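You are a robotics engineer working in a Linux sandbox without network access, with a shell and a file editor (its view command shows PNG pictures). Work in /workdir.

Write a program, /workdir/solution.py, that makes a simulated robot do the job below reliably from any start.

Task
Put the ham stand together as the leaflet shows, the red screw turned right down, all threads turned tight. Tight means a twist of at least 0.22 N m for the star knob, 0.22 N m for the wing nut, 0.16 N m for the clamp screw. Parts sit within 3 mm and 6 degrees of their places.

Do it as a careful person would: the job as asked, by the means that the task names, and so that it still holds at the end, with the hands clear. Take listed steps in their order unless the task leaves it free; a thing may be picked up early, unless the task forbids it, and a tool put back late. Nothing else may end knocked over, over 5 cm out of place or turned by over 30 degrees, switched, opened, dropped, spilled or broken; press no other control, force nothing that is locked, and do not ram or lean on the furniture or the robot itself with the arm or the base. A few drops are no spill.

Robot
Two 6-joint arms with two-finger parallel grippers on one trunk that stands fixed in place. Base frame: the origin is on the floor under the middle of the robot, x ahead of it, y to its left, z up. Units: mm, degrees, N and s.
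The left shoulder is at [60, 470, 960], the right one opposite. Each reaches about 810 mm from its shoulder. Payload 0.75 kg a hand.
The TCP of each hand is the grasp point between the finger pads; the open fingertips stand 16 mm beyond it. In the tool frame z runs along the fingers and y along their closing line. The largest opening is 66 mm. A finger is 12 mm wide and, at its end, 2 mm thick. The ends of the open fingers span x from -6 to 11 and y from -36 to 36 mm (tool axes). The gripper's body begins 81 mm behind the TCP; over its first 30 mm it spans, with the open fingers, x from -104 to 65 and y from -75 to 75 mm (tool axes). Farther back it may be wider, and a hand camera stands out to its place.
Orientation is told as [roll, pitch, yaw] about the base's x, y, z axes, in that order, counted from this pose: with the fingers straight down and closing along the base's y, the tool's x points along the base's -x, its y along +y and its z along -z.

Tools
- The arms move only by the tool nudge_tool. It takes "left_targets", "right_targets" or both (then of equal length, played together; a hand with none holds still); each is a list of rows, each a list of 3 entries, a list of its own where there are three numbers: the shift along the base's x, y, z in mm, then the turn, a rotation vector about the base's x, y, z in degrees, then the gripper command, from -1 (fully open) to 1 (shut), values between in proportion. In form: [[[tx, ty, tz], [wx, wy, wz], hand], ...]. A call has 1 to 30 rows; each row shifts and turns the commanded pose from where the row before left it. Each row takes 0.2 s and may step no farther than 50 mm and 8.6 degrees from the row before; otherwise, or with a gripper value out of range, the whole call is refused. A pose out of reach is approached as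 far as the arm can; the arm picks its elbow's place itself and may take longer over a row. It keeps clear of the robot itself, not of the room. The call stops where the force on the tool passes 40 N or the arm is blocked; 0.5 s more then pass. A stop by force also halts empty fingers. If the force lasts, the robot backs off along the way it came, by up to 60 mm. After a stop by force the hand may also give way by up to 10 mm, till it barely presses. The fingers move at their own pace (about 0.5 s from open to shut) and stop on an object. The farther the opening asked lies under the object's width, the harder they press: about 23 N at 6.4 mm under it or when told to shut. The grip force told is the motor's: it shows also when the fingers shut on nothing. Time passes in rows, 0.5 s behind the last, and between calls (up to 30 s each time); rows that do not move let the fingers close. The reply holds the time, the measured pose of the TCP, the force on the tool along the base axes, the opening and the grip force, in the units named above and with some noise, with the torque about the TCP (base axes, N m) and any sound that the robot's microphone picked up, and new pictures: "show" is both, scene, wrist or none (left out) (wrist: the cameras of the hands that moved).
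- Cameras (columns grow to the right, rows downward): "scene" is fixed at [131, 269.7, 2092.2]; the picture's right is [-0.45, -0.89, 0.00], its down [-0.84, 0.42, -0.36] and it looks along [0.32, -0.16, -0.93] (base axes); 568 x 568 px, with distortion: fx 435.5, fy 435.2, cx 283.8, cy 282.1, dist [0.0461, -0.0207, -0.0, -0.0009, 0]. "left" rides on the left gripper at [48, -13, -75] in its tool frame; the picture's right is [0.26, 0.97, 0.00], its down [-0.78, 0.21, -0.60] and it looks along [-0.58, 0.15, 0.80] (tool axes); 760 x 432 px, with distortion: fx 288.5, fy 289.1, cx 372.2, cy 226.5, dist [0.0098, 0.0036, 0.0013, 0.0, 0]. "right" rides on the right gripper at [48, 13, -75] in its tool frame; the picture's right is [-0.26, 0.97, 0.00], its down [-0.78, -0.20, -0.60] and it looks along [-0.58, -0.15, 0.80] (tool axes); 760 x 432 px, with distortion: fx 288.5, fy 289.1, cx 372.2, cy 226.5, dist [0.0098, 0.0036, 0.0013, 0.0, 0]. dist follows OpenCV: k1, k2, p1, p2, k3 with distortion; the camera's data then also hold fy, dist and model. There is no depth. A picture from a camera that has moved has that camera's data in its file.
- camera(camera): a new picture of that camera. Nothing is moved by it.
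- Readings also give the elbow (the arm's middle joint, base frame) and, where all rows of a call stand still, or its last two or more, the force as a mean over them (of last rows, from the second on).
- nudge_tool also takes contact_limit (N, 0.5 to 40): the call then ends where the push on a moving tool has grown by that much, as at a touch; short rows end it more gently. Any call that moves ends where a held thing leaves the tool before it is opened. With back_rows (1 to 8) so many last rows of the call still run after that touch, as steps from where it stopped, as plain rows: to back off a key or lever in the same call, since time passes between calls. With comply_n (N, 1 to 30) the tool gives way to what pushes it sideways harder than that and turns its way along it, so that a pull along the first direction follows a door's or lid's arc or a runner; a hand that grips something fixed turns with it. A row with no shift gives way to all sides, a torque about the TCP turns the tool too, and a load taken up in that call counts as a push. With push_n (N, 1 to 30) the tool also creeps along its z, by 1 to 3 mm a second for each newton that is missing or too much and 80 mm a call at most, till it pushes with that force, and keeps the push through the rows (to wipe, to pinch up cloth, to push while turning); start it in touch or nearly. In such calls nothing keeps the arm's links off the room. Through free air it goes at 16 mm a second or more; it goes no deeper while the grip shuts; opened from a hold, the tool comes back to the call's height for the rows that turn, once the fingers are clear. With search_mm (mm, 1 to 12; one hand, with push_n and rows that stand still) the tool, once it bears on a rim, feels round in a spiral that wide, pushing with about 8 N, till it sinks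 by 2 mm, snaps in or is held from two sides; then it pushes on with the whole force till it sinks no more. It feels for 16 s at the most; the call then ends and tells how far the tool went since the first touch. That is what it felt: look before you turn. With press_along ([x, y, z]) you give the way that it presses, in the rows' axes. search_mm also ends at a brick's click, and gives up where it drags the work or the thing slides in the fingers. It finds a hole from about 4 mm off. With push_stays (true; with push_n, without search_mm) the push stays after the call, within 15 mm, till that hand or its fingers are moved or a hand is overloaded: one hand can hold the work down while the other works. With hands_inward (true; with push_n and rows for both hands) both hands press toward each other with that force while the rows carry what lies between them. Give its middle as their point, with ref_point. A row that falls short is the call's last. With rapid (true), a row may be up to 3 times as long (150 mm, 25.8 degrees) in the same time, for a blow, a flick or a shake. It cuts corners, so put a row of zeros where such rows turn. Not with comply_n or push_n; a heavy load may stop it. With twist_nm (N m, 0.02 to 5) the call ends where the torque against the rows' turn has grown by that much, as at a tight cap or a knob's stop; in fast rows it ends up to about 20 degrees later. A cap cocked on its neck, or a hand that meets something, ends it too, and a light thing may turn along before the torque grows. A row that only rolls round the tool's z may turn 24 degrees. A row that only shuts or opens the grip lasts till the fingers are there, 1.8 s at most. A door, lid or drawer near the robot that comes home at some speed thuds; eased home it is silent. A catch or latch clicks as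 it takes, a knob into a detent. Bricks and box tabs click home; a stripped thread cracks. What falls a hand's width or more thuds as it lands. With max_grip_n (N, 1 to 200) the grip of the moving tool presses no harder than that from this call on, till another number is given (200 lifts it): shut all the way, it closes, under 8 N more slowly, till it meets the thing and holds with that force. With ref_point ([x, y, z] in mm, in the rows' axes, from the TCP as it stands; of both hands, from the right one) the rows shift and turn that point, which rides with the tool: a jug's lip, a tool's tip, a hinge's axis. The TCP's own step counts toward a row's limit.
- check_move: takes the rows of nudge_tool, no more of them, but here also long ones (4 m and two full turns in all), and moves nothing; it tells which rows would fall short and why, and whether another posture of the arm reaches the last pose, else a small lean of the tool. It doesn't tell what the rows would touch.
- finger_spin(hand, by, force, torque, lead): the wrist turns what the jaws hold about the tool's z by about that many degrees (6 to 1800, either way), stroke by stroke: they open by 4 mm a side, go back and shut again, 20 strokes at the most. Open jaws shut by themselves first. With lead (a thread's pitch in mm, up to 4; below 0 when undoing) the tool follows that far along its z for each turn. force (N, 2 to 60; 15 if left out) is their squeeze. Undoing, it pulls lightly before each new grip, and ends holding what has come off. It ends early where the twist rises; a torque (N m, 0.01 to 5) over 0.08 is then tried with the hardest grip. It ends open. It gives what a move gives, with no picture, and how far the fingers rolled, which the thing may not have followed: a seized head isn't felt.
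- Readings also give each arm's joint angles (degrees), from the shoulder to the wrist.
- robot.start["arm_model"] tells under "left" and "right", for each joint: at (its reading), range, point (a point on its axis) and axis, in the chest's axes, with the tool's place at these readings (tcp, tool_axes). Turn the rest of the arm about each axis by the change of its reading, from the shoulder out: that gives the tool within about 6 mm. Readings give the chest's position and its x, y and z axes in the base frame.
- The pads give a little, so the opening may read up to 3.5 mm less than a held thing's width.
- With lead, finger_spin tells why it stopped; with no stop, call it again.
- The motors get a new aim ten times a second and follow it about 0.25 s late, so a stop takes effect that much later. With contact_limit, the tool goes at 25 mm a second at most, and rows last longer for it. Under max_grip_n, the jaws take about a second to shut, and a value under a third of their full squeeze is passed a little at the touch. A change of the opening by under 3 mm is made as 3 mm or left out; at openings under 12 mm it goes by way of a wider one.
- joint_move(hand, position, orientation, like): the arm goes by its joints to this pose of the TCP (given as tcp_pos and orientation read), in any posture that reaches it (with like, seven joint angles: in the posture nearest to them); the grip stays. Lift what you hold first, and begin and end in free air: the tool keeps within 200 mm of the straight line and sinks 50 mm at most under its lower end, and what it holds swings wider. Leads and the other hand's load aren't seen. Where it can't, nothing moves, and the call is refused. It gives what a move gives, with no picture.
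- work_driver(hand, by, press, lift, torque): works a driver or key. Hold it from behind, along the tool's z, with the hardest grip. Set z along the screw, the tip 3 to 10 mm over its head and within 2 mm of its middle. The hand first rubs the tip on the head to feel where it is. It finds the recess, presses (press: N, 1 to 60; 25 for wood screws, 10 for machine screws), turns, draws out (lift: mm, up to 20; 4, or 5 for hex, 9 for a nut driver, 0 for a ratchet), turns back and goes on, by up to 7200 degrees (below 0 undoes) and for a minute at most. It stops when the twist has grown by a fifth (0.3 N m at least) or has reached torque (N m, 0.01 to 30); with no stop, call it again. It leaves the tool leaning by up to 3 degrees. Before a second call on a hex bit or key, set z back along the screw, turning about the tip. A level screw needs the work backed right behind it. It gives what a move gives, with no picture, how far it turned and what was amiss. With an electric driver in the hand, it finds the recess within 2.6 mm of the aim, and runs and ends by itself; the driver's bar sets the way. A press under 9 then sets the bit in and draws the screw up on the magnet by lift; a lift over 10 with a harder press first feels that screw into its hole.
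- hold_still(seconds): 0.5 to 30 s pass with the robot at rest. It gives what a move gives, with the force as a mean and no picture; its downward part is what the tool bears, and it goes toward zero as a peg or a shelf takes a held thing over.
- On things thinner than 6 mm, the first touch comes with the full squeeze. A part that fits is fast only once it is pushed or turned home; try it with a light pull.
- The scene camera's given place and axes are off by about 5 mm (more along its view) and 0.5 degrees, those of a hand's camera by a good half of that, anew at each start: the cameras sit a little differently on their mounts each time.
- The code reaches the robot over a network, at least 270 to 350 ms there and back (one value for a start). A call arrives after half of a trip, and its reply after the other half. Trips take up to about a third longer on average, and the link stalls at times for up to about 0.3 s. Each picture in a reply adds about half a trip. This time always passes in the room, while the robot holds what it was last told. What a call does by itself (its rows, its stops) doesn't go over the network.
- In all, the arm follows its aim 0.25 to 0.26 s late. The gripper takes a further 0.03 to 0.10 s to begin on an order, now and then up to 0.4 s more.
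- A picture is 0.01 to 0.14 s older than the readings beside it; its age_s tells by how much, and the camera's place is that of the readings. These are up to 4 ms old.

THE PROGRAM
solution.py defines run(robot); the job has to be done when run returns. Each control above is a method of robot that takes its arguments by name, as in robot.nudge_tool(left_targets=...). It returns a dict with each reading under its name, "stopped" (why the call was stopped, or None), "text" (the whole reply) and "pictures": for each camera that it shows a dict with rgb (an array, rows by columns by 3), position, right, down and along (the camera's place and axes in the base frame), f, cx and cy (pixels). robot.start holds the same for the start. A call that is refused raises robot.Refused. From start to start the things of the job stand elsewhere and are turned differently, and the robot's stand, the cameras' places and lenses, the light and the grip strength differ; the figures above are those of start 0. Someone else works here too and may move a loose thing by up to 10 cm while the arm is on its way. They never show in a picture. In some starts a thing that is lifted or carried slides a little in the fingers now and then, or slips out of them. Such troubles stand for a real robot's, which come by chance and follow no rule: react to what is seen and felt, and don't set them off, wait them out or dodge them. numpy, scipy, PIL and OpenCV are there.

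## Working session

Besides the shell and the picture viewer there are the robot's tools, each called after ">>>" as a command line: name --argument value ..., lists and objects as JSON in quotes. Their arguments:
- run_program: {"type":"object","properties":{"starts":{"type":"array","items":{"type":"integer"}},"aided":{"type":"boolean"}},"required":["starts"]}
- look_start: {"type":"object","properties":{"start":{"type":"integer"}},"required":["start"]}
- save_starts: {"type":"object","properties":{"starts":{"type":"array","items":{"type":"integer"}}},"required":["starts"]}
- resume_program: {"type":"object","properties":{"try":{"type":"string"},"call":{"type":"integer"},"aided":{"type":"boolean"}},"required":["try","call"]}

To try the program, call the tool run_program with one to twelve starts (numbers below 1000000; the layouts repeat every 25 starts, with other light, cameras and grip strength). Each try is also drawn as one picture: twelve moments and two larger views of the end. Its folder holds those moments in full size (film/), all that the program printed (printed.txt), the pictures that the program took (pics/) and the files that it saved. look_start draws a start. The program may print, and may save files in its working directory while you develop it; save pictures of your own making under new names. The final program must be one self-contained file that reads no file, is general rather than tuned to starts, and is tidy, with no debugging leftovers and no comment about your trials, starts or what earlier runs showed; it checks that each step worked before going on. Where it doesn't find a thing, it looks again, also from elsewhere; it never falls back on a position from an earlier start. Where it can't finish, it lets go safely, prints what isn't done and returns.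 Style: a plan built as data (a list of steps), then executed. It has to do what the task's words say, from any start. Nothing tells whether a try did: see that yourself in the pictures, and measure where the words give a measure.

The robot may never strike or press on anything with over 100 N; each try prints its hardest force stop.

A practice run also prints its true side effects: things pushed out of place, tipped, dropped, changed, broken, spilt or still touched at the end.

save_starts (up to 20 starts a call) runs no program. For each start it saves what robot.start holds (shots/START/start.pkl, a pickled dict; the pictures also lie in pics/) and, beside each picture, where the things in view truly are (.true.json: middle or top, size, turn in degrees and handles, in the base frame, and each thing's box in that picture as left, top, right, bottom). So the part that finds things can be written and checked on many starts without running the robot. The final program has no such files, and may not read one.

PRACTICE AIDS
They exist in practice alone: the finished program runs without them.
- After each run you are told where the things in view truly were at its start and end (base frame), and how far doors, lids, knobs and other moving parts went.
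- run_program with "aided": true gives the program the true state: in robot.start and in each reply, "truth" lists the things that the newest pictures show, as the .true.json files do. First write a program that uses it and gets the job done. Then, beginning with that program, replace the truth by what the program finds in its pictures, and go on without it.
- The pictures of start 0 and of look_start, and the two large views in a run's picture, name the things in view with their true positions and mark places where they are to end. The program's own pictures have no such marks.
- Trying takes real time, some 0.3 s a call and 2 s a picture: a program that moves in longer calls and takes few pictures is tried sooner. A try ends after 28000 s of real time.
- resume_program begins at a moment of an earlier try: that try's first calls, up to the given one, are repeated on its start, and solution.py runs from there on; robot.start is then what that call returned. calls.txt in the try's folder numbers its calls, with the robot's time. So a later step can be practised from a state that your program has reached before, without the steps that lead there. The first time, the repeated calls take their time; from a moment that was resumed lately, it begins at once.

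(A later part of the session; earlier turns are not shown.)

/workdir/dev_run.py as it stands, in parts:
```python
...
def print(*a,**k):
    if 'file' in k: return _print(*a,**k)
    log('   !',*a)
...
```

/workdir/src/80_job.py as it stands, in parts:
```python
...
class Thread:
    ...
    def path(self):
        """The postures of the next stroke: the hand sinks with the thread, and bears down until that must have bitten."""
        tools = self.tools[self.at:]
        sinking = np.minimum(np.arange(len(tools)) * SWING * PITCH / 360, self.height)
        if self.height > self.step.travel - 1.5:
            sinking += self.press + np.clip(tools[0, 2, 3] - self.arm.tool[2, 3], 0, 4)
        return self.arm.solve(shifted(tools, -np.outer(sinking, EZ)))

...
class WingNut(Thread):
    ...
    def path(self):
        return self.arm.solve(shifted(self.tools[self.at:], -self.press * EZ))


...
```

```bash
cd /workdir && sed -n '/STEP 15/,$p' runs/027_start313/log.txt | cut -c1-190 | grep -v "  board \[" | head -120
```

```text
[1508 3238] STEP 15 far star knob
[1514 3250]   locate v380 True moved 2.4 0.90/0.84 
[1518 3262]   locate v381 True moved 1.5 0.82/0.88 
[1518 3262]   pick left at [-113.  395.   21.] cost 0.3 pinch 0 tilt 60 hold (6.4 0.0 22.3|-0 -120 -0)
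[1528 3274]   hold v382 open 28.3/29.0 shift(tool) [0.3 0.3 0.3] [-0.  0.  0.] 0.91/0.94 
[1530 3279]   hold v383 open 28.3/29.0 shift(tool) [-0.2 -0.1 -0.2] [ 0. -0.  0.] 0.80/0.93 
[1539 3292]   enter True calls 9 tilt 59 off (-0.7 -0.0 -5.9|-1 -1 0) F [ 6.2 -2.4  3.1]
[1541 3293]   hold v384 open 28.3/29.0 shift(tool) [ 0.1  0.2 -0. ] [-0.  0. -0.] 0.84/0.94 
[1541 3293]   lower True fall 0.00 z 220
[1541 3293]   let go at (46.3 154.4 199.6|-0 -0 121) F [ 6.5 -3.1  2.9]
[1555 3323]    ! board checked from afar (-0.0 0.0 -0.0|0 0 0)
[1555 3323]   confirm v389 True 0.82/0.88 (-1.3 0.0 0.6|-1 -0 121) 
[1556 3325] CHECKPOINT next [15] cpu 337 mem 385
[1556 3325]   turning left tilt [51. 48. 49.] slant [0. 0. 0.] elbow [39. 53. 47.] span 82.50 h 7.1 to 0.0
[1574 3356]   rush 0 to 83 True open 31.60 M 0.06 F [-7.6  2.3  0.1] [-0.5 -0.3  3.6] [-1.7  0.2  3.9]  
[1584 3378]   rush 0 to 82 True open 28.30 M 0.12 F [-3.  -2.1  0.9] [ 0.4 -0.4  5. ] [-2.1 -0.5  2.9]  
[1586 3381]   thread v390 z 5.9->5.9 yaw 153->158 0.72/0.84 
[1600 3419]   thread v391 z 4.8->4.8 yaw -172->-153 0.73/0.85 
[1610 3450]   thread v392 z 3.6->3.6 yaw -122->-77 0.70/0.84 
[1624 3488]   thread v393 z 2.4->2.5 yaw -47->-43 0.77/0.85 
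[1640 3525]   thread v394 z 1.3->1.3 yaw -12->-13 0.88/0.85 
[1652 3560]   thread v395 z 0.2->0.2 yaw 18->29 0.85/0.87 
[1658 3581]   rush 0 to 77 False open 28.30 M -0.33 F [3.3 0.1 4.5] [-0.   0.8 -0.5] [-0.7 -2.6 -0.1] stopped t hand): the torqu
[1661 3584]   lean 0 77 to 81 M -18 38 47 open 28.30 28.40 F [-6.  0.  0.] [-1.1 -2.3  0.1]
[1663 3588]   thread v396 z 0.0->0.0 yaw 143->160 0.72/0.84 
[1671 3597]   lean 0 -1 to 22 M -3 34 29 24 9 31 52 open 31.90 28.30 F [ 6.7 -7.7  3.6] [ 1.  -0.6 -1.2]
[1686 3621]    ! board checked from afar (-1.5 -1.6 0.6|-0 -0 -0)
[1686 3621]   confirm v401 True 0.83/0.89 (-2.5 -0.5 -6.3|-1 -0 159) 
[1687 3624] CHECKPOINT next [16] cpu 341 mem 385
[1687 3624] STEP 16 near star knob
[1693 3634]   locate v404 True moved 3.2 0.95/0.94 
[1696 3640]   locate v405 True moved 0.3 0.96/0.94 
[1696 3640]   pick left at [-52. 346.  22.] cost 0.2 pinch 0 tilt 53 hold (-3.2 0.0 27.1|0 128 0)
[1707 3653]   hold v406 open 28.3/29.0 shift(tool) [0.  0.2 0.1] [-0.  0.  0.] 0.87/0.89 
[1709 3659]   hold v407 open 28.3/29.0 shift(tool) [0.3 0.4 0.1] [-0.  0.  0.] 0.83/0.86 
[1711 3664]   enter True calls 2 tilt 52 off (0.4 -0.0 -4.8|0 -0 0) F [-1.   1.8  6.6]
[1713 3665]   hold v408 open 28.3/29.0 shift(tool) [-0.2 -0.3 -0. ] [ 0.  0. -0.] 0.82/0.88 
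[1713 3665]   lower True fall 0.00 z 228
[1713 3665]   let go at (-50.3 153.8 200.5|-0 -1 -30) F [-4.4  2.8  6.4]
[1727 3692]    ! board checked from afar (-0.0 0.0 -0.0|0 0 0)
[1727 3692]   confirm v413 True 0.75/0.83 (-2.6 -0.6 1.0|-1 -1 -29) 
[1728 3694] CHECKPOINT next [16] cpu 345 mem 385
[1728 3694]   turning left tilt [47. 44. 44. 44. 44.] slant [0. 0. 0. 0. 0.] elbow [36. 64. 74. 68. 44.] span 120.00 h 7.5 to 0.0
[1734 3716]   rush 0 to 119 True open 28.40 M 0.10 F [-2.8 -1.6  1.5] [0.4 0.9 2.3] [-3.6 -5.2  2.2]  
[1738 3734]   rush 0 to 120 True open 28.30 M 0.09 F [-6.1  2.3  0.6] [-0.8  0.  -0.2] [-3.8 -4.3 -0.6]  
[1740 3740]   thread v414 z 5.8->5.6 yaw -148->-149 0.40/0.82 
[1741 3745]   rush 0 to 120 True open 28.30 M 0.07 F [-7.   1.4 -0.6] [0.4 0.9 0.1] [-4.  -5.6 -0.2]  
[1743 3754]   rush 0 to 120 True open 28.30 M 0.08 F [-5.3  0.1  0.5] [0.7 0.5 0.5] [-4.2 -5.9  0.1]  
[1745 3764]   rush 0 to 120 True open 28.30 M 0.05 F [-7.1  0.8 -0.9] [-0.8 -0.4 -0.2] [-3.9 -4.2 -0.1]  
[1748 3775]   rush 0 to 121 True open 28.30 M 0.12 F [-5.5 -0.2 -0.9] [ 0.7  0.2 -0.2] [-4.3 -5.4 -0.9]  
[1750 3780]   thread v415 z 3.9->4.0 yaw 91->88 0.39/0.81 
[1752 3786]   rush 0 to 121 True open 28.30 M 0.08 F [-6.4  1.4 -0.2] [-0.8  0.2  0.7] [-4.1 -4.4  0.3]  
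[1755 3796]   rush 0 to 120 True open 28.30 M 0.07 F [-5.7  0.2  0.6] [ 0.5  0.3 -1. ] [-4.2 -5.3 -1.6]  
[1757 3806]   rush 0 to 120 True open 28.30 M 0.07 F [-5.8  1.3  0.2] [-0.9 -0.6  0.1] [-3.8 -4.2 -0.1]  
[1760 3816]   rush 0 to 120 True open 28.30 M 0.10 F [-4.4 -1.4  0.2] [ 0.9 -0.3 -0.9] [-4.  -5.1 -1.9]  
[1762 3822]   thread v416 z 2.3->2.2 yaw -33->-33 0.45/0.81 
[1765 3829]   rush 0 to 120 True open 28.30 M 0.12 F [-4.4 -1.1 -0.2] [0.4 0.1 0. ] [-4.4 -5.  -0.7]  
[1768 3840]   rush 0 to 120 True open 28.30 M 0.10 F [-3.5 -1.6  0.7] [ 0.2 -0.9  2.8] [-4.2 -5.2  2.5]  
[1770 3850]   rush 0 to 120 True open 28.30 M 0.08 F [-6.9  1.8  0.2] [-0.7  0.3 -0.9] [-3.8 -4.8 -0.3]  
[1772 3860]   rush 0 to 120 True open 28.30 M 0.10 F [-2.5 -2.2 -0.5] [ 0.9  0.3 -0.1] [-4.6 -5.8 -0.2]  
[1774 3864]   thread v417 z 0.6->0.6 yaw -153->-150 0.40/0.81 
[1775 3870]   rush 0 to 120 True open 28.30 M 0.08 F [-5.3  0.8  0.6] [-0.9  0.1  0.4] [-4.2 -4.3  0.5]  
[1777 3879]   rush 0 to 120 True open 28.30 M 0.28 F [-7.3  1.3  0.4] [ 0.1  0.8 -1.1] [-4.7 -5.7 -0.8]  
[1780 3887]   rush 0 to 14 False open 28.30 M -0.45 F [-0.6  3.6 -4.1] [-0.1  0.1  1.9] [ 0.2 -0.4  1.8] stopped  hand): the torque
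[1782 3889]   lean 0 14 to 18 M -19 52 open 28.30 28.30 F [ 4.3 -8.3  4.4] [ 0.6 -0.5  1.7]
[1784 3891]   thread v418 z 0.0->0.0 yaw -48->-58 0.46/0.83 
[1791 3899]   lean 0 -1 to 18 M -3 16 22 21 30 50 open 31.20 28.30 F [ 5.4 -8.4  4.3] [ 2.6 -0.3  2.2]
[1806 3924]    ! board checked from afar (-0.0 0.0 -0.0|0 0 0)
[1816 3947]    ! board checked from afar (-0.0 0.0 -0.0|0 0 0)
[1816 3947]   locate v425 True moved 10.3 0.72/0.86 
[1816 3947]   confirm v428 False 0.72/0.86 (-3.9 -0.5 -6.6|-0 -1 -54) 
[1826 3968]    ! board checked from afar (-0.0 0.0 -0.0|0 0 0)
[1828 3972]   locate v434 True moved 5.2 0.76/0.83 
[1831 3978]   locate v435 True moved 5.3 0.34/0.62 
[1831 3978]   pick left at [-52. 155. 206.] cost 0.2 pinch 0 tilt 83 hold (-5.6 0.0 24.8|0 97 0)
[1848 3999]   let go at (-52.1 154.3 193.1|0 0 4) F [ 3.3 -3.8  1.1]
[1851 4004]    ! near star knob: the part is stuck fast
[1862 4021]    ! board checked from afar (-0.0 0.0 -0.0|0 0 0)
[1862 4021]   search knob [-52.2  154.81 206.38]
[1890 4072] spot 2 views; odd [('knob', array([-55., 156., 211.]))] missing []
[1890 4072]   searched knob 14 views; missing 0
[1892 4078]   locate v455 True moved 32.3 0.66/0.86 
[1896 4088]   locate v456 True moved 5.0 0.53/0.80 
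[1896 4088]   pick left at [-54. 154. 208.] cost 0.2 pinch 0 tilt 75 hold (6.4 0.0 20.6|-0 -105 -0)
[1911 4109]   let go at (-54.4 154.3 195.1|1 1 -171) F [ 5.4 -3.6  2.8]
[1914 4113]    ! near star knob: the part is stuck fast
[1925 4135]    ! board checked from afar (-0.0 0.0 -0.0|0 0 0)
[1925 4135]   search knob [-54.41 154.09 208.31]
[1935 4157] spot 2 views; odd [('knob', array([-51., 155., 206.]))] missing []
[1935 4157]   searched knob 5 views; missing 0
[1945 4175]    ! board checked from afar (-0.0 0.0 -0.0|0 0 0)
[1945 4175]   confirm v471 True 0.81/0.87 (-3.3 -0.9 -7.1|-0 -0 5) 
[1946 4178] CHECKPOINT next [16] cpu 367 mem 394
[1946 4178]   turning left tilt [47. 40. 40. 40. 40.] slant [0. 0. 0. 0. 0.] elbow [40. 61. 70. 65. 41.] span 120.00 h -0.6 to 0.0
[1950 4187]   rush 0 to 18 False open 28.30 M -0.49 F [-0.3  3.  -0.1] [ 0.4 -0.  -0.5] [ 1.7 -0.6 -0.7] stopped  hand): the torque
[1952 4190]   lean 0 18 to 21 M -19 55 open 28.30 28.30 F [ 3.3 -6.7  3.2] [ 2.2 -0.4 -0.9]
[1954 4192]   thread v472 z 0.0->0.0 yaw -15->-8 0.52/0.84 
[1961 4200]   lean 0 -1 to 22 M -20 33 19 10 19 35 61 open 31.90 28.30 F [ 7.2 -9.4  1.9] [ 2.3 -0.8 -1.8]
[1976 4225]    ! board checked from afar (-0.0 0.0 -0.0|0 0 0)
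[1976 4225]   confirm v477 True 0.70/0.88 (-3.0 0.1 -6.6|0 -2 4) 
[1977 4227] CHECKPOINT next [17] cpu 369 mem 394
[1977 4227] STEP 17 red clamp screw
[1984 4248]   locate v480 True moved 2.6 0.84/0.87 
[1987 4254]   locate v481 True moved 0.4 0.79/0.87 
[1987 4254]   pick right at [  88. -434.   22.] cost 14.6 pinch 1 tilt 23 hold (0.0 -12.5 40.5|-86 -86 -57)
[1993 4264]   lifted [-12. -22.  29.]
[1994 4264]   hold v482 open 28.6/30.0 shift(tool) [0.4 0.3 0.4] [-0. -0.  0.] 0.73/0.91 
[1996 4271]   hold v483 open 28.6/30.0 shift(tool) [-0.1  0.  -0. ] [0. 0. 0.] 0.78/0.91 
[1996 4271]   put down (-78.1 -76.5 21.3|-86 -31 31) fall 6.00 cost 11.8
[1998 4275]   let go at (-77.9 -75.3 25.3|-86 -31 31) F [-0.7  1.4  2.8]
[2005 4296]   locate v484 True moved 7.9 0.60/0.85 
[2010 4316]   locate v485 True moved 14.4 0.86/0.91 
[2014 4333]   locate v486 True moved 6.0 0.83/0.89 
[2018 4344]   locate v487 True moved 4.0 0.77/0.89 
[2021 4352]   locate v488 True moved 0.7 0.75/0.89 
[2021 4352]   pick left at [-90. -58.  27.] cost 7.6 pinch 1 tilt 49 hold (0.0 -12.1 42.1|-91 -91 -52)
[2032 4366]   hold v489 open 28.6/30.0 shift(tool) [-0.7  0.5 -0.5] [ 1. -0. -1.] 0.84/0.90 
[2034 4374]   hold v490 open 28.6/30.0 shift(tool) [ 0.8 -0.1  0.4] [-0. -0. -0.] 0.78/0.92 
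[2042 4386]   enter True calls 8 tilt 63 off (0.1 0.4 -5.1|1 1 -1) F [ 2.9 -3.   0.1]
[2046 4392]   hold v491 open 28.4/30.0 shift(tool) [0.6 0.  0.4] [ 1.  0. -0.] 0.76/0.93 
```

View /workdir/view/a.png

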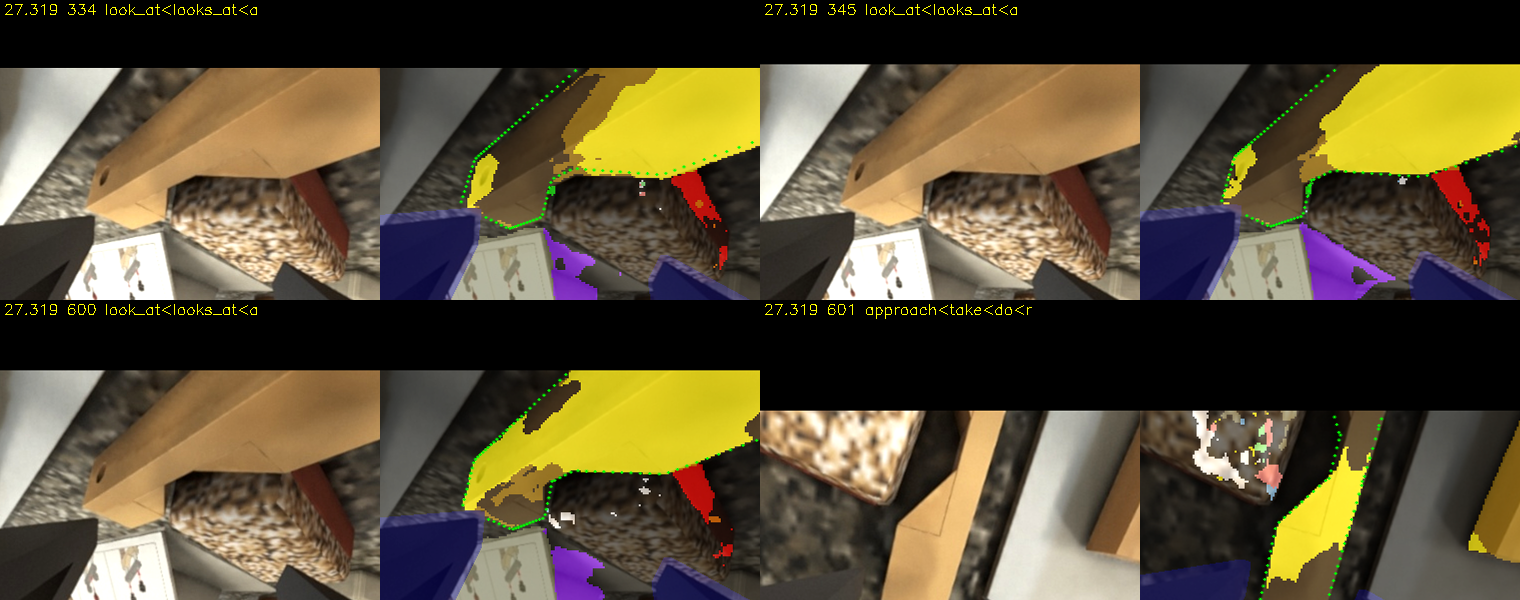

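```bash
cd /workdir && for r in 319 313 321; do echo == $r; grep "STEP\|CHECKPOINT next \[\]" runs/027_start$r/log.txt | awk '{gsub(/[\[\]]/,""); if(p!="") printf "%s:%d/%d ", s,$2-p,$1-n; p=$2; n=$1; s=$4}'; echo; tail -1 runs/027_start$r/log.txt;  ls runs/027_start$r/v*.jpg | wc -l; stat -c '%y' runs/027_start$r/v000.jpg runs/027_start$r/log.txt; done; stat -c '%y' runs/027_start307/v000.jpg runs/027_start307/log.txt; sed -n '/STEP 17/,$p' runs/027_start313/log.txt | cut -c1-170 | grep -v "  board \[" | tail -n +20;  sed -n '/STEP 17/,$p' runs/027_start321/log.txt | cut -c1-170 | grep -v "  board \[" | tail -32
```

```text
== 319
0:84/49 1:779/379 2:614/255 3:184/100 4:209/102 5:1361/802 6:106/49 7:112/53 8:85/41 9:133/70 10:95/54 
[2673 5529] FAILED GiveUp('DEV time cap')  ['run', 'do', 'next_part', 'search', 'spot', 'looks_at', 'look_at', 'look', 'f']
629
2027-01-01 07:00:31.965900437 +0000
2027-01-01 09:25:23.078761289 +0000
== 313
0:79/43 1:488/218 2:820/339 3:170/89 4:82/43 5:97/52 6:73/38 7:135/55 8:105/55 9:113/62 10:91/49 11:72/41 12:84/44 13:89/54 14:137/76 15:386/179 16:603/290 17:586/275 3.50:40/17 4.50:16/9 5.50:16/9 6.50:38/21 
[2308 4923] CHECKPOINT next [] cpu 391 mem 394
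536
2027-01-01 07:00:30.277144339 +0000
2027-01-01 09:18:58.342745061 +0000
== 321
0:268/158 1:598/273 2:490/208 3:341/206 4:112/53 5:327/187 6:180/111 7:158/71 8:101/53 9:97/51 10:105/59 11:144/77 12:91/49 13:90/55 14:90/52 15:320/128 16:343/150 17:499/232 3.50:25/11 4.50:49/23 5.50:50/22 6.50:37/21 
[2330 4716] CHECKPOINT next [] cpu 273 mem 370
425
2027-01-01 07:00:33.386011153 +0000
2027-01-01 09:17:24.074741085 +0000
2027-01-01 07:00:32.936715962 +0000
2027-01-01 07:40:46.294496545 +0000
[2046 4392]   lower True fall 0.00 z 224 219 219
[2046 4392]   let go at (-1.7 154.1 176.1|2 -1 -89) F [-0.2  0.5  0.6]
[2060 4421]    ! board checked from afar (-0.0 0.0 -0.0|0 0 0)
[2060 4421]   confirm v496 True 0.86/0.88 (0.1 -0.4 0.2|-0 -1 -86) 
[2061 4424] CHECKPOINT next [17] cpu 380 mem 394
[2061 4424]   turning left tilt [47. 37. 32.] slant [0. 0. 0.] elbow [32. 47. 40.] span 60.00 h 7.7 to 4.0
[2066 4435]   rush 0 to 60 True open 27.30 M 0.08 F [-5.9  3.7 -0.6] [ 0.3 -0.2 -3.3] [ 0.2 -0.6 -4.1]  
[2077 4463]   thread v497 z 6.8->5.9 yaw 34->18 0.42/0.72 
[2088 4494]   thread v498 z 5.1->5.5 yaw 138->136 0.70/0.73 
[2097 4516]   rush 0 to 60 True open 24.80 M 0.10 F [ 0.5 -0.9 -1.1] [ 0.4 -0.1 -3.7] [-0.3 -0.7 -2.7]  
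[2100 4525]   rush 0 to 60 True open 24.80 M 0.07 F [ 2.2 -1.8  1.4] [ 0.3 -0.3  4.7] [ 0.9 -1.8  3.5]  
[2102 4528]   thread v499 z 4.6->5.0 yaw -103->-104 0.69/0.69 
[2116 4561]   thread v500 z 4.1->3.8 yaw 16->19 0.58/0.68 
[2121 4573]   turning left tilt [43. 35.] slant [0. 0.] elbow [38. 46.] span 37.50 h 3.6 to 0.0
[2130 4588]   rush 0 to 38 True open 28.10 M 0.06 F [-2.2  0.5 -0.5] [ 0.1 -0.9  4.6] [ 0.2 -0.4  4. ]  
[2137 4601]   thread v501 z 3.1->3.3 yaw 169->168 0.87/0.72 
[2145 4620]   rush 0 to 38 True open 28.10 M 0.08 F [-2.6  1.6 -2.2] [-0.8 -0.3 -4.7] [-1.   0.2 -4. ]  
[2151 4629]   thread v502 z 2.8->2.9 yaw 18->26 0.87/0.70 
[2164 4656]   thread v503 z 2.3->2.4 yaw -124->-130 0.86/0.69 
[2177 4683]   thread v504 z 1.9->1.7 yaw 81->81 0.93/0.64 
[2195 4714]   thread v505 z 1.2->1.2 yaw -69->-72 0.69/0.55 
[2214 4747]   thread v506 z 0.7->0.8 yaw 138->139 0.65/0.59 
[2226 4773]   thread v507 z 0.3->0.4 yaw -12->-27 0.87/0.64 
[2227 4777]   rush 0 to 38 False open 28.10 M 0.05 F [ 0.8 -0.7 -0.6] [0.4 0.2 0.1] [ 0.7 -0.6 -0.3] stopped  hand): the torque
[2228 4778]   lean 0 38 to 38 M 2 open 28.10 28.10 F [ 1.3 -1.7  2.4] [ 0.7 -0.6 -0.3]
[2232 4786]   rush 0 to 27 False open 24.80 M -0.35 F [ 0.4  0.8 -3.7] [ 0.6 -0.3  1.3] [-1.2  0.3  0.4] stopped  hand): the torque
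[2236 4790]   lean 0 27 to 36 M -33 35 34 57 open 24.80 24.90 F [-6.3  4.8 -0.4] [-0.5  0.3  0.1]
[2238 4792]   thread v508 z 0.1->0.1 yaw -100->-85 0.75/0.58 
[2242 4797]   lean 0 -0 to 3 M 4 44 open 28.40 28.60 F [ 7.5 -9.2  4.4] [ 0.3 -0.3 -0.1]
[2251 4811]   confirm v510 True 0.75/0.85 (-0.1 -0.9 -7.3|-1 -0 -87) 
[2252 4813] CHECKPOINT next [3.5] cpu 384 mem 394
[2252 4813] STEP 3.50 cradle in its foot
[2264 4842]    ! board checked from afar (3.6 -0.5 -1.3|0 -0 0)
[2268 4851]   confirm v517 True 0.67/0.85 (-1.0 2.4 -0.4|3 -0 -1) 
[2269 4853] CHECKPOINT next [4.5] cpu 386 mem 394
[2269 4853] STEP 4.50 drip dish in the recess
[2277 4867]   confirm v521 True 0.88/0.93 (0.8 -0.2 -1.2|-0 0 -1) 
[2278 4869] CHECKPOINT next [5.5] cpu 387 mem 394
[2278 4869] STEP 5.50 far steady pin
[2286 4883]   confirm v525 True 0.83/0.82 (0.1 -1.7 0.3|-1 1 -0) 
[2287 4885] CHECKPOINT next [6.5] cpu 388 mem 394
[2287 4885] STEP 6.50 near steady pin
[2297 4902]    ! board checked from afar (-0.0 0.0 -0.0|0 0 0)
[2307 4921]    ! board checked from afar (-0.0 0.0 -0.0|0 0 0)
[2307 4921]   confirm v535 True 0.82/0.78 (0.1 -0.3 -0.1|-0 -0 -0) 
[2308 4923] CHECKPOINT next [] cpu 391 mem 394
[2162 4357]   rush 0 to 68 True open 24.90 M 0.12 F [-4.7  1.9  1.2] [-1.   0.3  6.3] [-0.5 -0.4  5.7]  
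[2164 4360]   thread v380 z 4.3->4.5 yaw -16->17 0.86/0.86 
[2173 4385]   turning left tilt [39. 29. 28.] slant [0. 0. 0.] elbow [34. 44. 48.] span 60.00 h 3.8 to 0.0
[2190 4421]   thread v381 z 3.0->3.1 yaw -65->-37 0.94/0.90 
[2199 4447]   thread v382 z 2.3->2.4 yaw 84->83 0.93/0.89 
[2209 4476]   thread v383 z 1.6->1.6 yaw -156->-157 0.94/0.91 
[2223 4509]   thread v384 z 0.8->0.8 yaw -36->-37 0.81/0.91 
[2229 4517]   rush 0 to 44 False open 24.90 M -0.37 F [-1.6  1.8  0.5] [-0.   0.1 -4. ] [ 0.  -0.1 -3.2] stopped  hand): the torque
[2233 4522]   lean 0 44 to 54 M -32 36 34 87 open 24.90 25.20 F [ 4.4 -3.9  4.2] [ 0.  -0.1 -3.3]
[2235 4524]   thread v385 z 0.6->0.6 yaw -91->-89 0.91/0.90 
[2237 4527]   lean 0 -0 to 2 M -3 94 open 25.80 26.40 F [ 3.6 -7.2  4.2] [-0.   0.5 -0.7]
[2252 4552]    ! board checked from afar (0.0 0.0 -0.0|0 0 0)
[2252 4552]   confirm v390 True 0.94/0.92 (-1.0 0.5 -7.0|1 -0 -89) 
[2253 4555] CHECKPOINT next [3.5] cpu 264 mem 370
[2253 4555] STEP 3.50 cradle in its foot
[2263 4579]   confirm v394 True 0.64/0.88 (-0.6 0.9 0.9|0 -0 -1) 
[2264 4580] CHECKPOINT next [4.5] cpu 265 mem 370
[2264 4580] STEP 4.50 drip dish in the recess
[2276 4610]    ! board checked from afar (0.0 0.0 -0.0|0 0 0)
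[2286 4627]    ! board checked from afar (0.0 0.0 -0.0|0 0 0)
[2286 4627]   confirm v404 True 0.81/0.91 (-0.0 1.4 -0.5|-0 0 -0) 
[2287 4629] CHECKPOINT next [5.5] cpu 267 mem 370
[2287 4629] STEP 5.50 far steady pin
[2298 4657]    ! board checked from afar (0.0 0.0 -0.0|0 0 0)
[2308 4677]    ! board checked from afar (0.0 0.0 -0.0|0 0 0)
[2308 4677]   confirm v414 True 0.77/0.82 (-3.2 -1.1 -1.5|-1 0 1) 
[2309 4679] CHECKPOINT next [6.5] cpu 270 mem 370
[2309 4679] STEP 6.50 near steady pin
[2319 4696]    ! board checked from afar (0.0 0.0 -0.0|0 0 0)
[2329 4714]    ! board checked from afar (0.0 0.0 -0.0|0 0 0)
[2329 4714]   confirm v424 True 0.79/0.85 (-3.0 0.1 0.9|-0 0 0) 
[2330 4716] CHECKPOINT next [] cpu 273 mem 370
```

```bash
cd /workdir && cat > q.py <<'E'
import os,glob,numpy as np,time
for run in ('027_start319','027_start321','026_start215'):
    calls=[l.split() for l in open(f'runs/{run}/calls.txt')]; ct=[float(c[1]) for c in calls if c[3]=='camera']
    mt=[os.path.getmtime(f) for f in sorted(glob.glob(f'runs/{run}/v[0-9]*.jpg'))]; out=[]
    for i in range(0,len(mt)-25,25): out.append('%s:%.0f/%.0f'%(time.strftime('%H%M',time.gmtime(mt[i])),mt[i+25]-mt[i],ct[i+25]-ct[i]))
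    print(run,' '.join(out))
E
python q.py; ps aux --sort=-%cpu | head -5 | cut -c1-150; nproc
```

```text
027_start319 0700:99/114 0702:238/216 0706:507/340 0714:652/373 0725:503/320 0733:645/418 0744:403/283 0751:414/286 0758:825/404 0811:592/328 0821:642/335 0832:443/274 0839:485/236 0848:409/179 0854:180/144 0857:155/121 0900:158/120 0903:151/114 0905:170/128 0908:166/124 0911:153/114 0913:165/128 0916:181/140 0919:161/120 0922:164/134
027_start321 0700:101/116 0702:403/245 0708:276/255 0713:685/462 0724:689/376 0736:434/282 0743:380/288 0750:423/308 0757:299/230 0802:513/299 0810:441/245 0817:271/186 0822:599/257 0832:543/260 0841:888/393 0856:1130/397
026_start215 0229:97/113 0231:153/152 0233:143/151 0236:483/355 0244:554/396 0253:506/337 0301:262/247 0306:444/286 0313:455/260 0321:427/236 0328:272/189 0332:842/348 0346:1117/536
USER       PID %CPU %MEM    VSZ   RSS TTY      STAT START   TIME COMMAND
root     15251  0.5  0.0      0     0 ?        I     2026   3:08 [kdamond.0]
root         1  0.2  0.3  69008 16236 ?        S<Ll  2026   7:05 /process_api --firecracker-init --addr 0.0.0.0:2024 --max-ws-buffer-size 32768 --bloc
root     17231  0.0  0.0      0     0 ?        I    07:18   0:01 [kworker/0:2-virtio_vsock]
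2
```

```bash
cd /workdir && sed -n '/STEP 5 /,/STEP 6 /p' runs/027_start319/log.txt | cut -c1-170 | grep -v "  board \[" | head -90
```

```text
[980 2129] STEP 5 far steady pin
[986 2142]   locate v185 True moved 6.3 0.80/0.74 
[989 2149]   locate v186 True moved 0.8 0.78/0.79 
[989 2149]   pick left at [  70. -270.   46.] cost 0.9 pinch 0 tilt 45 hold (-2.5 0.0 52.0|0 135 0)
[1001 2165]   lifted [-9. 10. 21.]
[1002 2165]   hold v187 open 10.8/12.0 shift(tool) [-1.   0.   3.5] [  0. -13.  -0.] 0.71/0.79 
[1004 2170]   hold v188 open 10.8/12.0 shift(tool) [-0.   0.4 -0. ] [-0. -0.  0.] 0.67/0.82 
[1026 2205]   enter False calls 22 tilt 32 off (0.6 -0.9 -2.9|0 -0 0) F [0.7 0.5 3.2]
[1029 2208]   hold v189 open 10.8/12.0 shift(tool) [-2.8  0.3  0.6] [-1. -8.  0.] 0.62/0.77 
[1031 2211]   hold v190 open 10.8/12.0 shift(tool) [ 1.  -0.3  0.6] [ 0.  1. -0.] 0.63/0.75 
[1047 2235]   enter True calls 16 tilt 25 off (-0.9 0.9 -3.5|0 0 -0) F [0.4 0.4 5.5]
[1052 2244]   hold v191 open 10.6/12.0 shift(tool) [-0.6  0.1 -0.2] [-0. -1.  0.] 0.58/0.57 
[1052 2244]   lower False fall 0.00 z 88 88 88 87
[1055 2248]   hold v192 open 10.6/12.0 shift(tool) [-0.1 -0.1 -4.6] [ 1.  2. -0.] 0.63/0.73 
[1057 2251]   hold v193 open 10.6/12.0 shift(tool) [-0.  -0.1 -0. ] [0. 0. 0.] 0.63/0.70 
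[1079 2285]   enter False calls 22 tilt 26 off (-1.0 -1.1 -0.1|-1 -0 1) F [0.7 1.4 5.6]
[1082 2288]   hold v194 open 10.6/12.0 shift(tool) [-0.8 -0.2 -0.2] [-0. -4.  0.] 0.70/0.68 
[1084 2300]   hold v195 open 10.6/12.0 shift(tool) [1.4 0.4 0.7] [-0.  0.  0.] 0.55/0.78 
[1084 2300]   put down (27.6 -55.1 38.1|-99 0 150) fall 0.00 cost 64.0
[1086 2304]   let go at (27.8 -55.5 37.4|99 -0 -150) F [-0.5  0.1  2.9]
[1092 2314]   locate v196 True moved 23.8 0.77/0.84 
[1096 2330]   locate v197 True moved 1.1 0.72/0.83 
[1096 2330]   pick left at [ -2. -55.  39.] cost 10.5 pinch 0 tilt 39 hold (9.6 0.0 54.4|-0 -143 -0)
[1111 2348]   hold v198 open 10.6/12.0 shift(tool) [-0.4  0.1 -0.2] [-0.  0. -0.] 0.63/0.76 
[1114 2358]   hold v199 open 10.6/12.0 shift(tool) [ 8.5 -0.   4.3] [ 1. 16.  0.] 0.65/0.63 
[1116 2362]   hold v200 open 10.6/12.0 shift(tool) [-0.2 -0.2 -0.1] [-0.  0. -0.] 0.60/0.68 
[1138 2396]   enter False calls 22 tilt 34 off (0.2 2.2 -1.1|2 -0 1) F [0.6 1.3 6.7]
[1141 2399]   hold v201 open 10.6/12.0 shift(tool) [0.4 0.2 0.2] [ 0. -1.  0.] 0.60/0.61 
[1143 2401]   hold v202 open 10.6/12.0 shift(tool) [-0.7  0.  -0.3] [-0.  1.  0.] 0.64/0.59 
[1161 2431]   enter False calls 18 tilt 34 off (-0.1 1.2 -2.5|1 0 1) F [1.5 0.6 4.2]
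[1164 2433]   hold v203 open 10.6/12.0 shift(tool) [-1.6  0.2 -1.1] [ 0. -8.  0.] 0.60/0.73 
[1166 2436]   hold v204 open 10.6/12.0 shift(tool) [0.3 0.  0.1] [-0. -1. -0.] 0.43/0.62 
[1188 2470]   enter False calls 22 tilt 43 off (-0.7 0.2 -1.2|1 0 1) F [1.1 0.9 5.8]
[1191 2473]   hold v205 open 10.6/12.0 shift(tool) [0.2 0.2 0.1] [0. 0. 0.] 0.53/0.63 
[1194 2485]   hold v206 open 10.6/12.0 shift(tool) [-5.7 -0.5 -2.6] [ -1. -10.  -1.] 0.79/0.63 
[1196 2488]   hold v207 open 10.6/12.0 shift(tool) [-0.5  0.2 -0.3] [-0. -1. -0.] 0.67/0.55 
[1196 2488]   put down (29.8 -55.0 38.8|0 -83 0) fall 0.00 cost 61.6
[1198 2493]   let go at (29.4 -54.2 34.4|0 -83 0) F [1.2 0.2 1.8]
[1204 2501]   locate v208 True moved 12.0 0.98/0.87 
[1207 2510]   locate v209 True moved 4.2 0.72/0.85 
[1207 2510]   pick left at [ -2. -55.  39.] cost 10.9 pinch 0 tilt 31 hold (-7.1 0.0 56.6|0 135 0)
[1218 2523]   hold v210 open 10.8/12.0 shift(tool) [ 0.6 -0.   0.4] [-0. -0. -0.] 0.43/0.88 
[1220 2530]   hold v211 open 10.8/12.0 shift(tool) [-0.5  0.1 -0.3] [-0.  0.  0.] 0.68/0.87 
[1238 2560]   enter False calls 18 tilt 60 off (0.2 -0.6 -0.7|-1 -0 0) F [0.2 2.1 6.5]
[1241 2562]   hold v212 open 10.8/12.0 shift(tool) [-2.5  0.6  1.2] [-0. -1.  1.] 0.74/0.88 
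[1243 2565]   hold v213 open 10.8/12.0 shift(tool) [ 0.7 -0.2  0.3] [ 0.  0. -0.] 0.72/0.84 
[1264 2598]   enter False calls 21 tilt 59 off (0.4 -1.1 -1.1|-1 -0 0) F [-1.1  1.8  6.8]
[1267 2600]   hold v214 open 10.8/12.0 shift(tool) [-1.  -0.2 -0.4] [ 0. -1. -0.] 0.73/0.87 
[1269 2603]   hold v215 open 10.8/12.0 shift(tool) [ 0.6 -0.2  0.3] [ 0.  0. -0.] 0.69/0.84 
[1291 2636]   enter False calls 22 tilt 58 off (1.3 -0.4 -1.5|-1 -0 -0) F [-2.1  2.4  6.8]
[1294 2639]   hold v216 open 10.8/12.0 shift(tool) [-2.2  0.2  0.6] [ 0. -8. -0.] 0.76/0.82 
[1297 2651]   hold v217 open 10.8/12.0 shift(tool) [ 0.6 -0.   0.4] [ 0.  0. -0.] 0.48/0.83 
[1297 2651]   put down (25.1 -71.4 38.9|-100 3 91) fall 0.00 cost 61.6
[1299 2656]   let go at (25.8 -71.9 38.0|-100 2 90) F [-0.1  0.1  3.2]
[1305 2669]   locate v218 True moved 7.2 0.99/0.87 
[1308 2679]   locate v219 True moved 2.8 0.79/0.84 
[1308 2679]   pick left at [  2. -57.  39.] cost 12.7 pinch 0 tilt 23 hold (-9.6 0.0 54.4|0 120 0)
[1319 2693]   hold v220 open 10.8/12.0 shift(tool) [0.6 0.2 0.3] [-0.  0.  0.] 0.54/0.85 
[1321 2700]   hold v221 open 10.8/12.0 shift(tool) [-0.1  0.1 -0. ] [ 0. -0. -0.] 0.83/0.84 
[1338 2728]   enter False calls 17 tilt 67 off (1.8 -1.3 -0.5|-2 -0 -0) F [-0.3  2.1  8.4]
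[1341 2731]   hold v222 open 10.8/12.0 shift(tool) [-0.9 -0.1  2.1] [-0. -2.  1.] 0.88/0.87 
[1343 2734]   hold v223 open 10.8/12.0 shift(tool) [-0.1 -0.1 -0. ] [ 0. -0. -0.] 0.82/0.86 
[1358 2760]   enter False calls 15 tilt 65 off (0.9 -0.4 -1.2|-2 0 1) F [-1.6  3.4 10.2]
[1361 2763]   hold v224 open 10.8/12.0 shift(tool) [-1.6  0.   0. ] [ 0. -0.  0.] 0.79/0.85 
[1363 2765]   hold v225 open 10.8/12.0 shift(tool) [0.3 0.2 0.1] [ 0.  0. -0.] 0.79/0.87 
[1380 2794]   enter False calls 17 tilt 64 off (1.2 -0.9 -0.9|-2 0 1) F [-1.8  2.6  6.5]
[1383 2797]   hold v226 open 10.8/12.0 shift(tool) [-0.5 -0.3 -0.2] [ 0. -0. -0.] 0.80/0.86 
[1385 2805]   hold v227 open 10.8/12.0 shift(tool) [0.8 0.7 0.1] [-0.  1.  1.] 0.48/0.89 
[1385 2805]   put down (29.5 -55.4 38.7|-115 1 138) fall 0.00 cost 62.3
[1387 2809]   let go at (30.1 -55.6 36.4|-115 1 138) F [-0.6 -0.6  3.2]
[1393 2817]   locate v228 True moved 11.2 0.81/0.84 
[1397 2831]   locate v229 True moved 0.5 0.77/0.76 
[1400 2841]   locate v230 True moved 0.9 0.83/0.79 
[1400 2841]   pick left at [  1. -54.  39.] cost 11.9 pinch 0 tilt 61 hold (-0.0 0.0 55.8|0 165 0)
[1408 2851]   hold v231 open 10.8/12.0 shift(tool) [0.6 0.3 0.3] [ 0.  0. -0.] 0.66/0.84 
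[1410 2858]   hold v232 open 10.8/12.0 shift(tool) [-1.5 -0.6 -0.7] [ 1. -1. -0.] 0.70/0.80 
[1426 2885]   enter False calls 16 tilt 28 off (-0.3 -0.9 -0.4|-1 -0 1) F [-1.2  3.3  6.3]
[1429 2888]   hold v233 open 10.8/12.0 shift(tool) [-2.6  0.7  1.4] [-1. -2.  1.] 0.73/0.81 
[1431 2890]   hold v234 open 10.8/12.0 shift(tool) [-0.   0.1 -0. ] [-0.  0.  0.] 0.69/0.81 
[1453 2924]   enter False calls 22 tilt 26 off (0.3 -0.9 -1.1|-0 -0 0) F [-0.7  3.2  5.4]
[1456 2927]   hold v235 open 10.8/12.0 shift(tool) [-3.   0.1  1.1] [ 1. -4. -0.] 0.72/0.79 
[1458 2930]   hold v236 open 10.8/12.0 shift(tool) [-0.1 -0.2 -0. ] [ 0.  0. -0.] 0.64/0.79 
[1475 2958]   enter False calls 17 tilt 23 off (0.1 -0.4 -1.8|-1 0 0) F [0.6 1.8 7.4]
[1478 2961]   hold v237 open 10.8/12.0 shift(tool) [0.1 0.3 0. ] [-0. -0.  0.] 0.65/0.77 
[1480 2968]   hold v238 open 10.8/12.0 shift(tool) [ 1.8  1.1 -1.1] [-1. -0.  0.] 0.65/0.79 
[1480 2968]   put down (28.0 -46.9 38.6|89 -18 -103) fall 0.00 cost 62.9
[1482 2973]   let go at (27.7 -48.4 37.7|90 -18 -103) F [-2.1  2.8  3.5]
[1488 2984]   locate v239 True moved 14.6 0.92/0.90 
[1491 2993]   locate v240 True moved 0.9 0.91/0.87 
[1491 2993]   pick left at [  0. -54.  39.] cost 12.8 pinch 0 tilt 29 hold (11.4 0.0 51.6|-0 -128 -0)
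```

```bash
cd /workdir && sed -n '/STEP 1 /,$p' runs/027_start307/log.txt | cut -c1-170 | tail -n +91 | grep -v "  board \[" | cut -c1-130 | awk 'NR<60 || NR>120'
```

```text
[460 981]   rush 0 to 141 True open 16.20 M 0.13 F [4.8 2.3 2.4] [0.8 0.3 3.1] [ 3.3 -1.8  0.4]  
[462 985]   thread v94 z 5.2->5.3 yaw 0->0 0.59/0.77 
[467 994]   rush 12 to 52 True open 16.20 M 0.06 F [8.4 6.  3.8] [2.2 1.6 1.5] [ 3.2 -2.7  2.2]  
[470 1003]   thread v95 z 5.1->5.1 yaw -52->-40 0.79/0.79 
[473 1016]   rush 0 to 142 True open 16.20 M 0.02 F [5.  2.6 5.3] [0.7 0.3 3.4] [ 3.8 -2.   0.5]  
[475 1020]   thread v96 z 4.6->5.2 yaw 178->-180 0.63/0.76 
[479 1027]   rush 12 to 52 True open 16.20 M 0.07 F [5.8 3.7 4.2] [2.1 0.8 1.6] [ 2.5 -2.7  2. ]  
[482 1035]   thread v97 z 5.0->4.7 yaw 128->141 0.69/0.78 
[486 1049]   rush 0 to 142 True open 16.20 M 0.05 F [7.3 4.5 4. ] [0.4 0.9 3.2] [ 3.5 -2.6  1.6]  
[488 1053]   thread v98 z 4.2->4.8 yaw -1->2 0.57/0.76 
[494 1064]   rush 11 to 59 True open 16.40 M 0.12 F [8.2 4.7 4.1] [0.9 0.8 1.5] [ 1.6 -2.1  1.8]  
[497 1072]   thread v99 z 4.6->4.3 yaw -57->-37 0.59/0.78 
[500 1085]   rush 0 to 142 True open 15.50 M 0.04 F [4.9 2.3 5.4] [2.1 0.9 3.2] [ 4.2 -3.6  4.1]  
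[502 1089]   thread v100 z 3.8->4.3 yaw -179->173 0.53/0.76 
[508 1100]   rush 13 to 44 True open 16.40 M 0.16 F [8.2 5.8 1.7] [ 0.5 -0.2  1.3] [ 0.9 -2.   2.4]  
[511 1108]   thread v101 z 4.1->3.8 yaw 129->143 0.67/0.81 
[515 1122]   rush 0 to 142 True open 15.30 M 0.05 F [2.9 3.  6.5] [0.4 1.3 3.4] [ 5.1 -3.8  4.3]  
[517 1126]   thread v102 z 3.3->3.6 yaw 1->-10 0.54/0.77 
[522 1135]   rush 13 to 45 True open 16.20 M 0.05 F [7.3 4.  4.3] [1.8 0.5 1.2] [ 1.8 -3.   2.1]  
[525 1144]   thread v103 z 3.5->3.1 yaw -54->-39 0.64/0.78 
[528 1157]   rush 0 to 142 True open 15.10 M 0.06 F [3.4 1.8 5.7] [ 1.2 -0.   3.2] [ 4.2 -3.4  3.8]  
[530 1161]   thread v104 z 2.6->2.9 yaw 180->173 0.55/0.75 
[536 1171]   rush 13 to 44 True open 16.20 M 0.07 F [8.  5.5 3.6] [ 2.1 -0.2  1.2] [ 2.2 -2.7  2.5]  
[539 1179]   thread v105 z 2.8->2.7 yaw 129->141 0.64/0.77 
[542 1192]   rush 0 to 142 True open 14.90 M 0.08 F [4.5 2.4 6.2] [1.2 0.1 3.3] [ 4.3 -3.6  3.7]  
[544 1196]   thread v106 z 2.2->2.9 yaw -1->-7 0.51/0.72 
[549 1205]   rush 13 to 45 True open 16.00 M 0.07 F [7.3 5.2 4.5] [1.6 0.8 1.3] [ 2.5 -2.7  2.4]  
[552 1214]   thread v107 z 2.8->2.5 yaw -52->-41 0.65/0.77 
[555 1227]   rush 0 to 143 True open 6.30 M -0.05 F [10.6  5.2  4.8] [0.8 1.9 3. ] [11.1 -6.8  4.9]  
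[557 1231]   thread v108 z 2.0->2.6 yaw 177->149 0.33/0.78 
[561 1248]   rush 0 to 142 True open 11.50 M 0.10 F [ 0.1 -0.5  7.3] [1.6 1.  3. ] [ 2.8 -3.9  5.4]  
[563 1252]   thread v109 z 2.1->2.1 yaw 7->-6 0.57/0.79 
[565 1256]   blocked 13 [ 0.9 -1.4 14.2]
[570 1262]    ! far wing nut: the stand has slid
[575 1270]   confirm v112 True 0.66/0.80 (-0.4 -0.5 -6.8|-1 -0 -5) 
[576 1272] CHECKPOINT next [1] cpu 79 mem 344
[576 1272]   turning right tilt [46. 39. 31. 34.] slant [-8.  8. 10.  5.] elbow [46. 50. 52. 53.] span 112.50 h 0.7 to 0.0
[583 1286]   rush 9 to 45 True open 14.30 M 0.15 F [-1.3 -4.2  1.5] [0.5 0.4 1.3] [ 5.3 -3.5  1.7]  
[585 1292]   thread v113 z 0.6->0.4 yaw -49->0 0.72/0.82 
[591 1304]   rush 9 to 45 True open 14.50 M 0.10 F [ 0.6 -3.9 -0.2] [0.8 1.2 1.3] [ 5.1 -3.3  1.5]  
[593 1310]   thread v114 z 0.3->0.4 yaw -44->-2 0.74/0.82 
[598 1321]   rush 9 to 45 True open 14.90 M 0.05 F [-2.5 -4.5  1.8] [-0.5 -0.5  1.3] [ 3.9 -3.3  2.3]  
[600 1327]   thread v115 z 0.2->0.3 yaw -47->-0 0.76/0.83 
[606 1339]   rush 9 to 44 True open 14.10 M 0.08 F [-0.7 -3.3  0. ] [1.9 0.2 1.3] [ 5.3 -3.3  1.9]  
[608 1344]   thread v116 z 0.1->0.3 yaw -45->-2 0.73/0.81 
[613 1356]   rush 9 to 45 True open 14.10 M 0.12 F [-1.5 -3.7  1.9] [0.9 1.7 0.9] [ 5.6 -3.4  1.8]  
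[615 1362]   thread v117 z 0.2->0.2 yaw -46->2 0.74/0.82 
[620 1373]   rush 8 to 52 True open 13.90 M 0.19 F [-0.8 -4.9  0.8] [1.7 1.4 1.5] [ 5.6 -3.6  1.8]  
[622 1378]   thread v118 z 0.0->0.1 yaw -50->1 0.70/0.82 
[633 1396]   rush 9 to 45 True open 13.90 M 0.23 F [-1.2 -4.3  0.1] [1.6 0.  1.2] [ 5.  -3.7  2.2]  
[635 1401]   thread v119 z 0.0->0.3 yaw -44->2 0.72/0.82 
[640 1413]   rush 8 to 52 True open 13.70 M 0.21 F [-1.4 -5.1  0.7] [1.6 0.7 1.4] [ 5.4 -3.4  2. ]  
[642 1419]   thread v120 z 0.1->0.3 yaw -50->5 0.68/0.81 
[649 1433]   rush 8 to 52 True open 14.10 M 0.15 F [-1.8 -5.6  1.6] [ 0.7 -0.6  1.3] [ 4.  -3.6  3. ]  
[651 1438]   thread v121 z 0.1->0.3 yaw -47->3 0.76/0.82 
[657 1452]   rush 8 to 52 True open 13.20 M 0.22 F [-2.8 -4.4  0.9] [1.2 0.4 1.5] [ 5.2 -3.6  3.5]  
[659 1457]   thread v122 z 0.1->0.1 yaw -49->1 0.65/0.80 
[667 1472]   rush 9 to 44 True open 5.90 M 0.34 F [ 1.8 -2.  -0.2] [0.6 1.2 1.4] [ 8.1 -3.1  7. ]  
[669 1478]   thread v123 z 0.0->0.1 yaw -43->-1 0.68/0.79 
```

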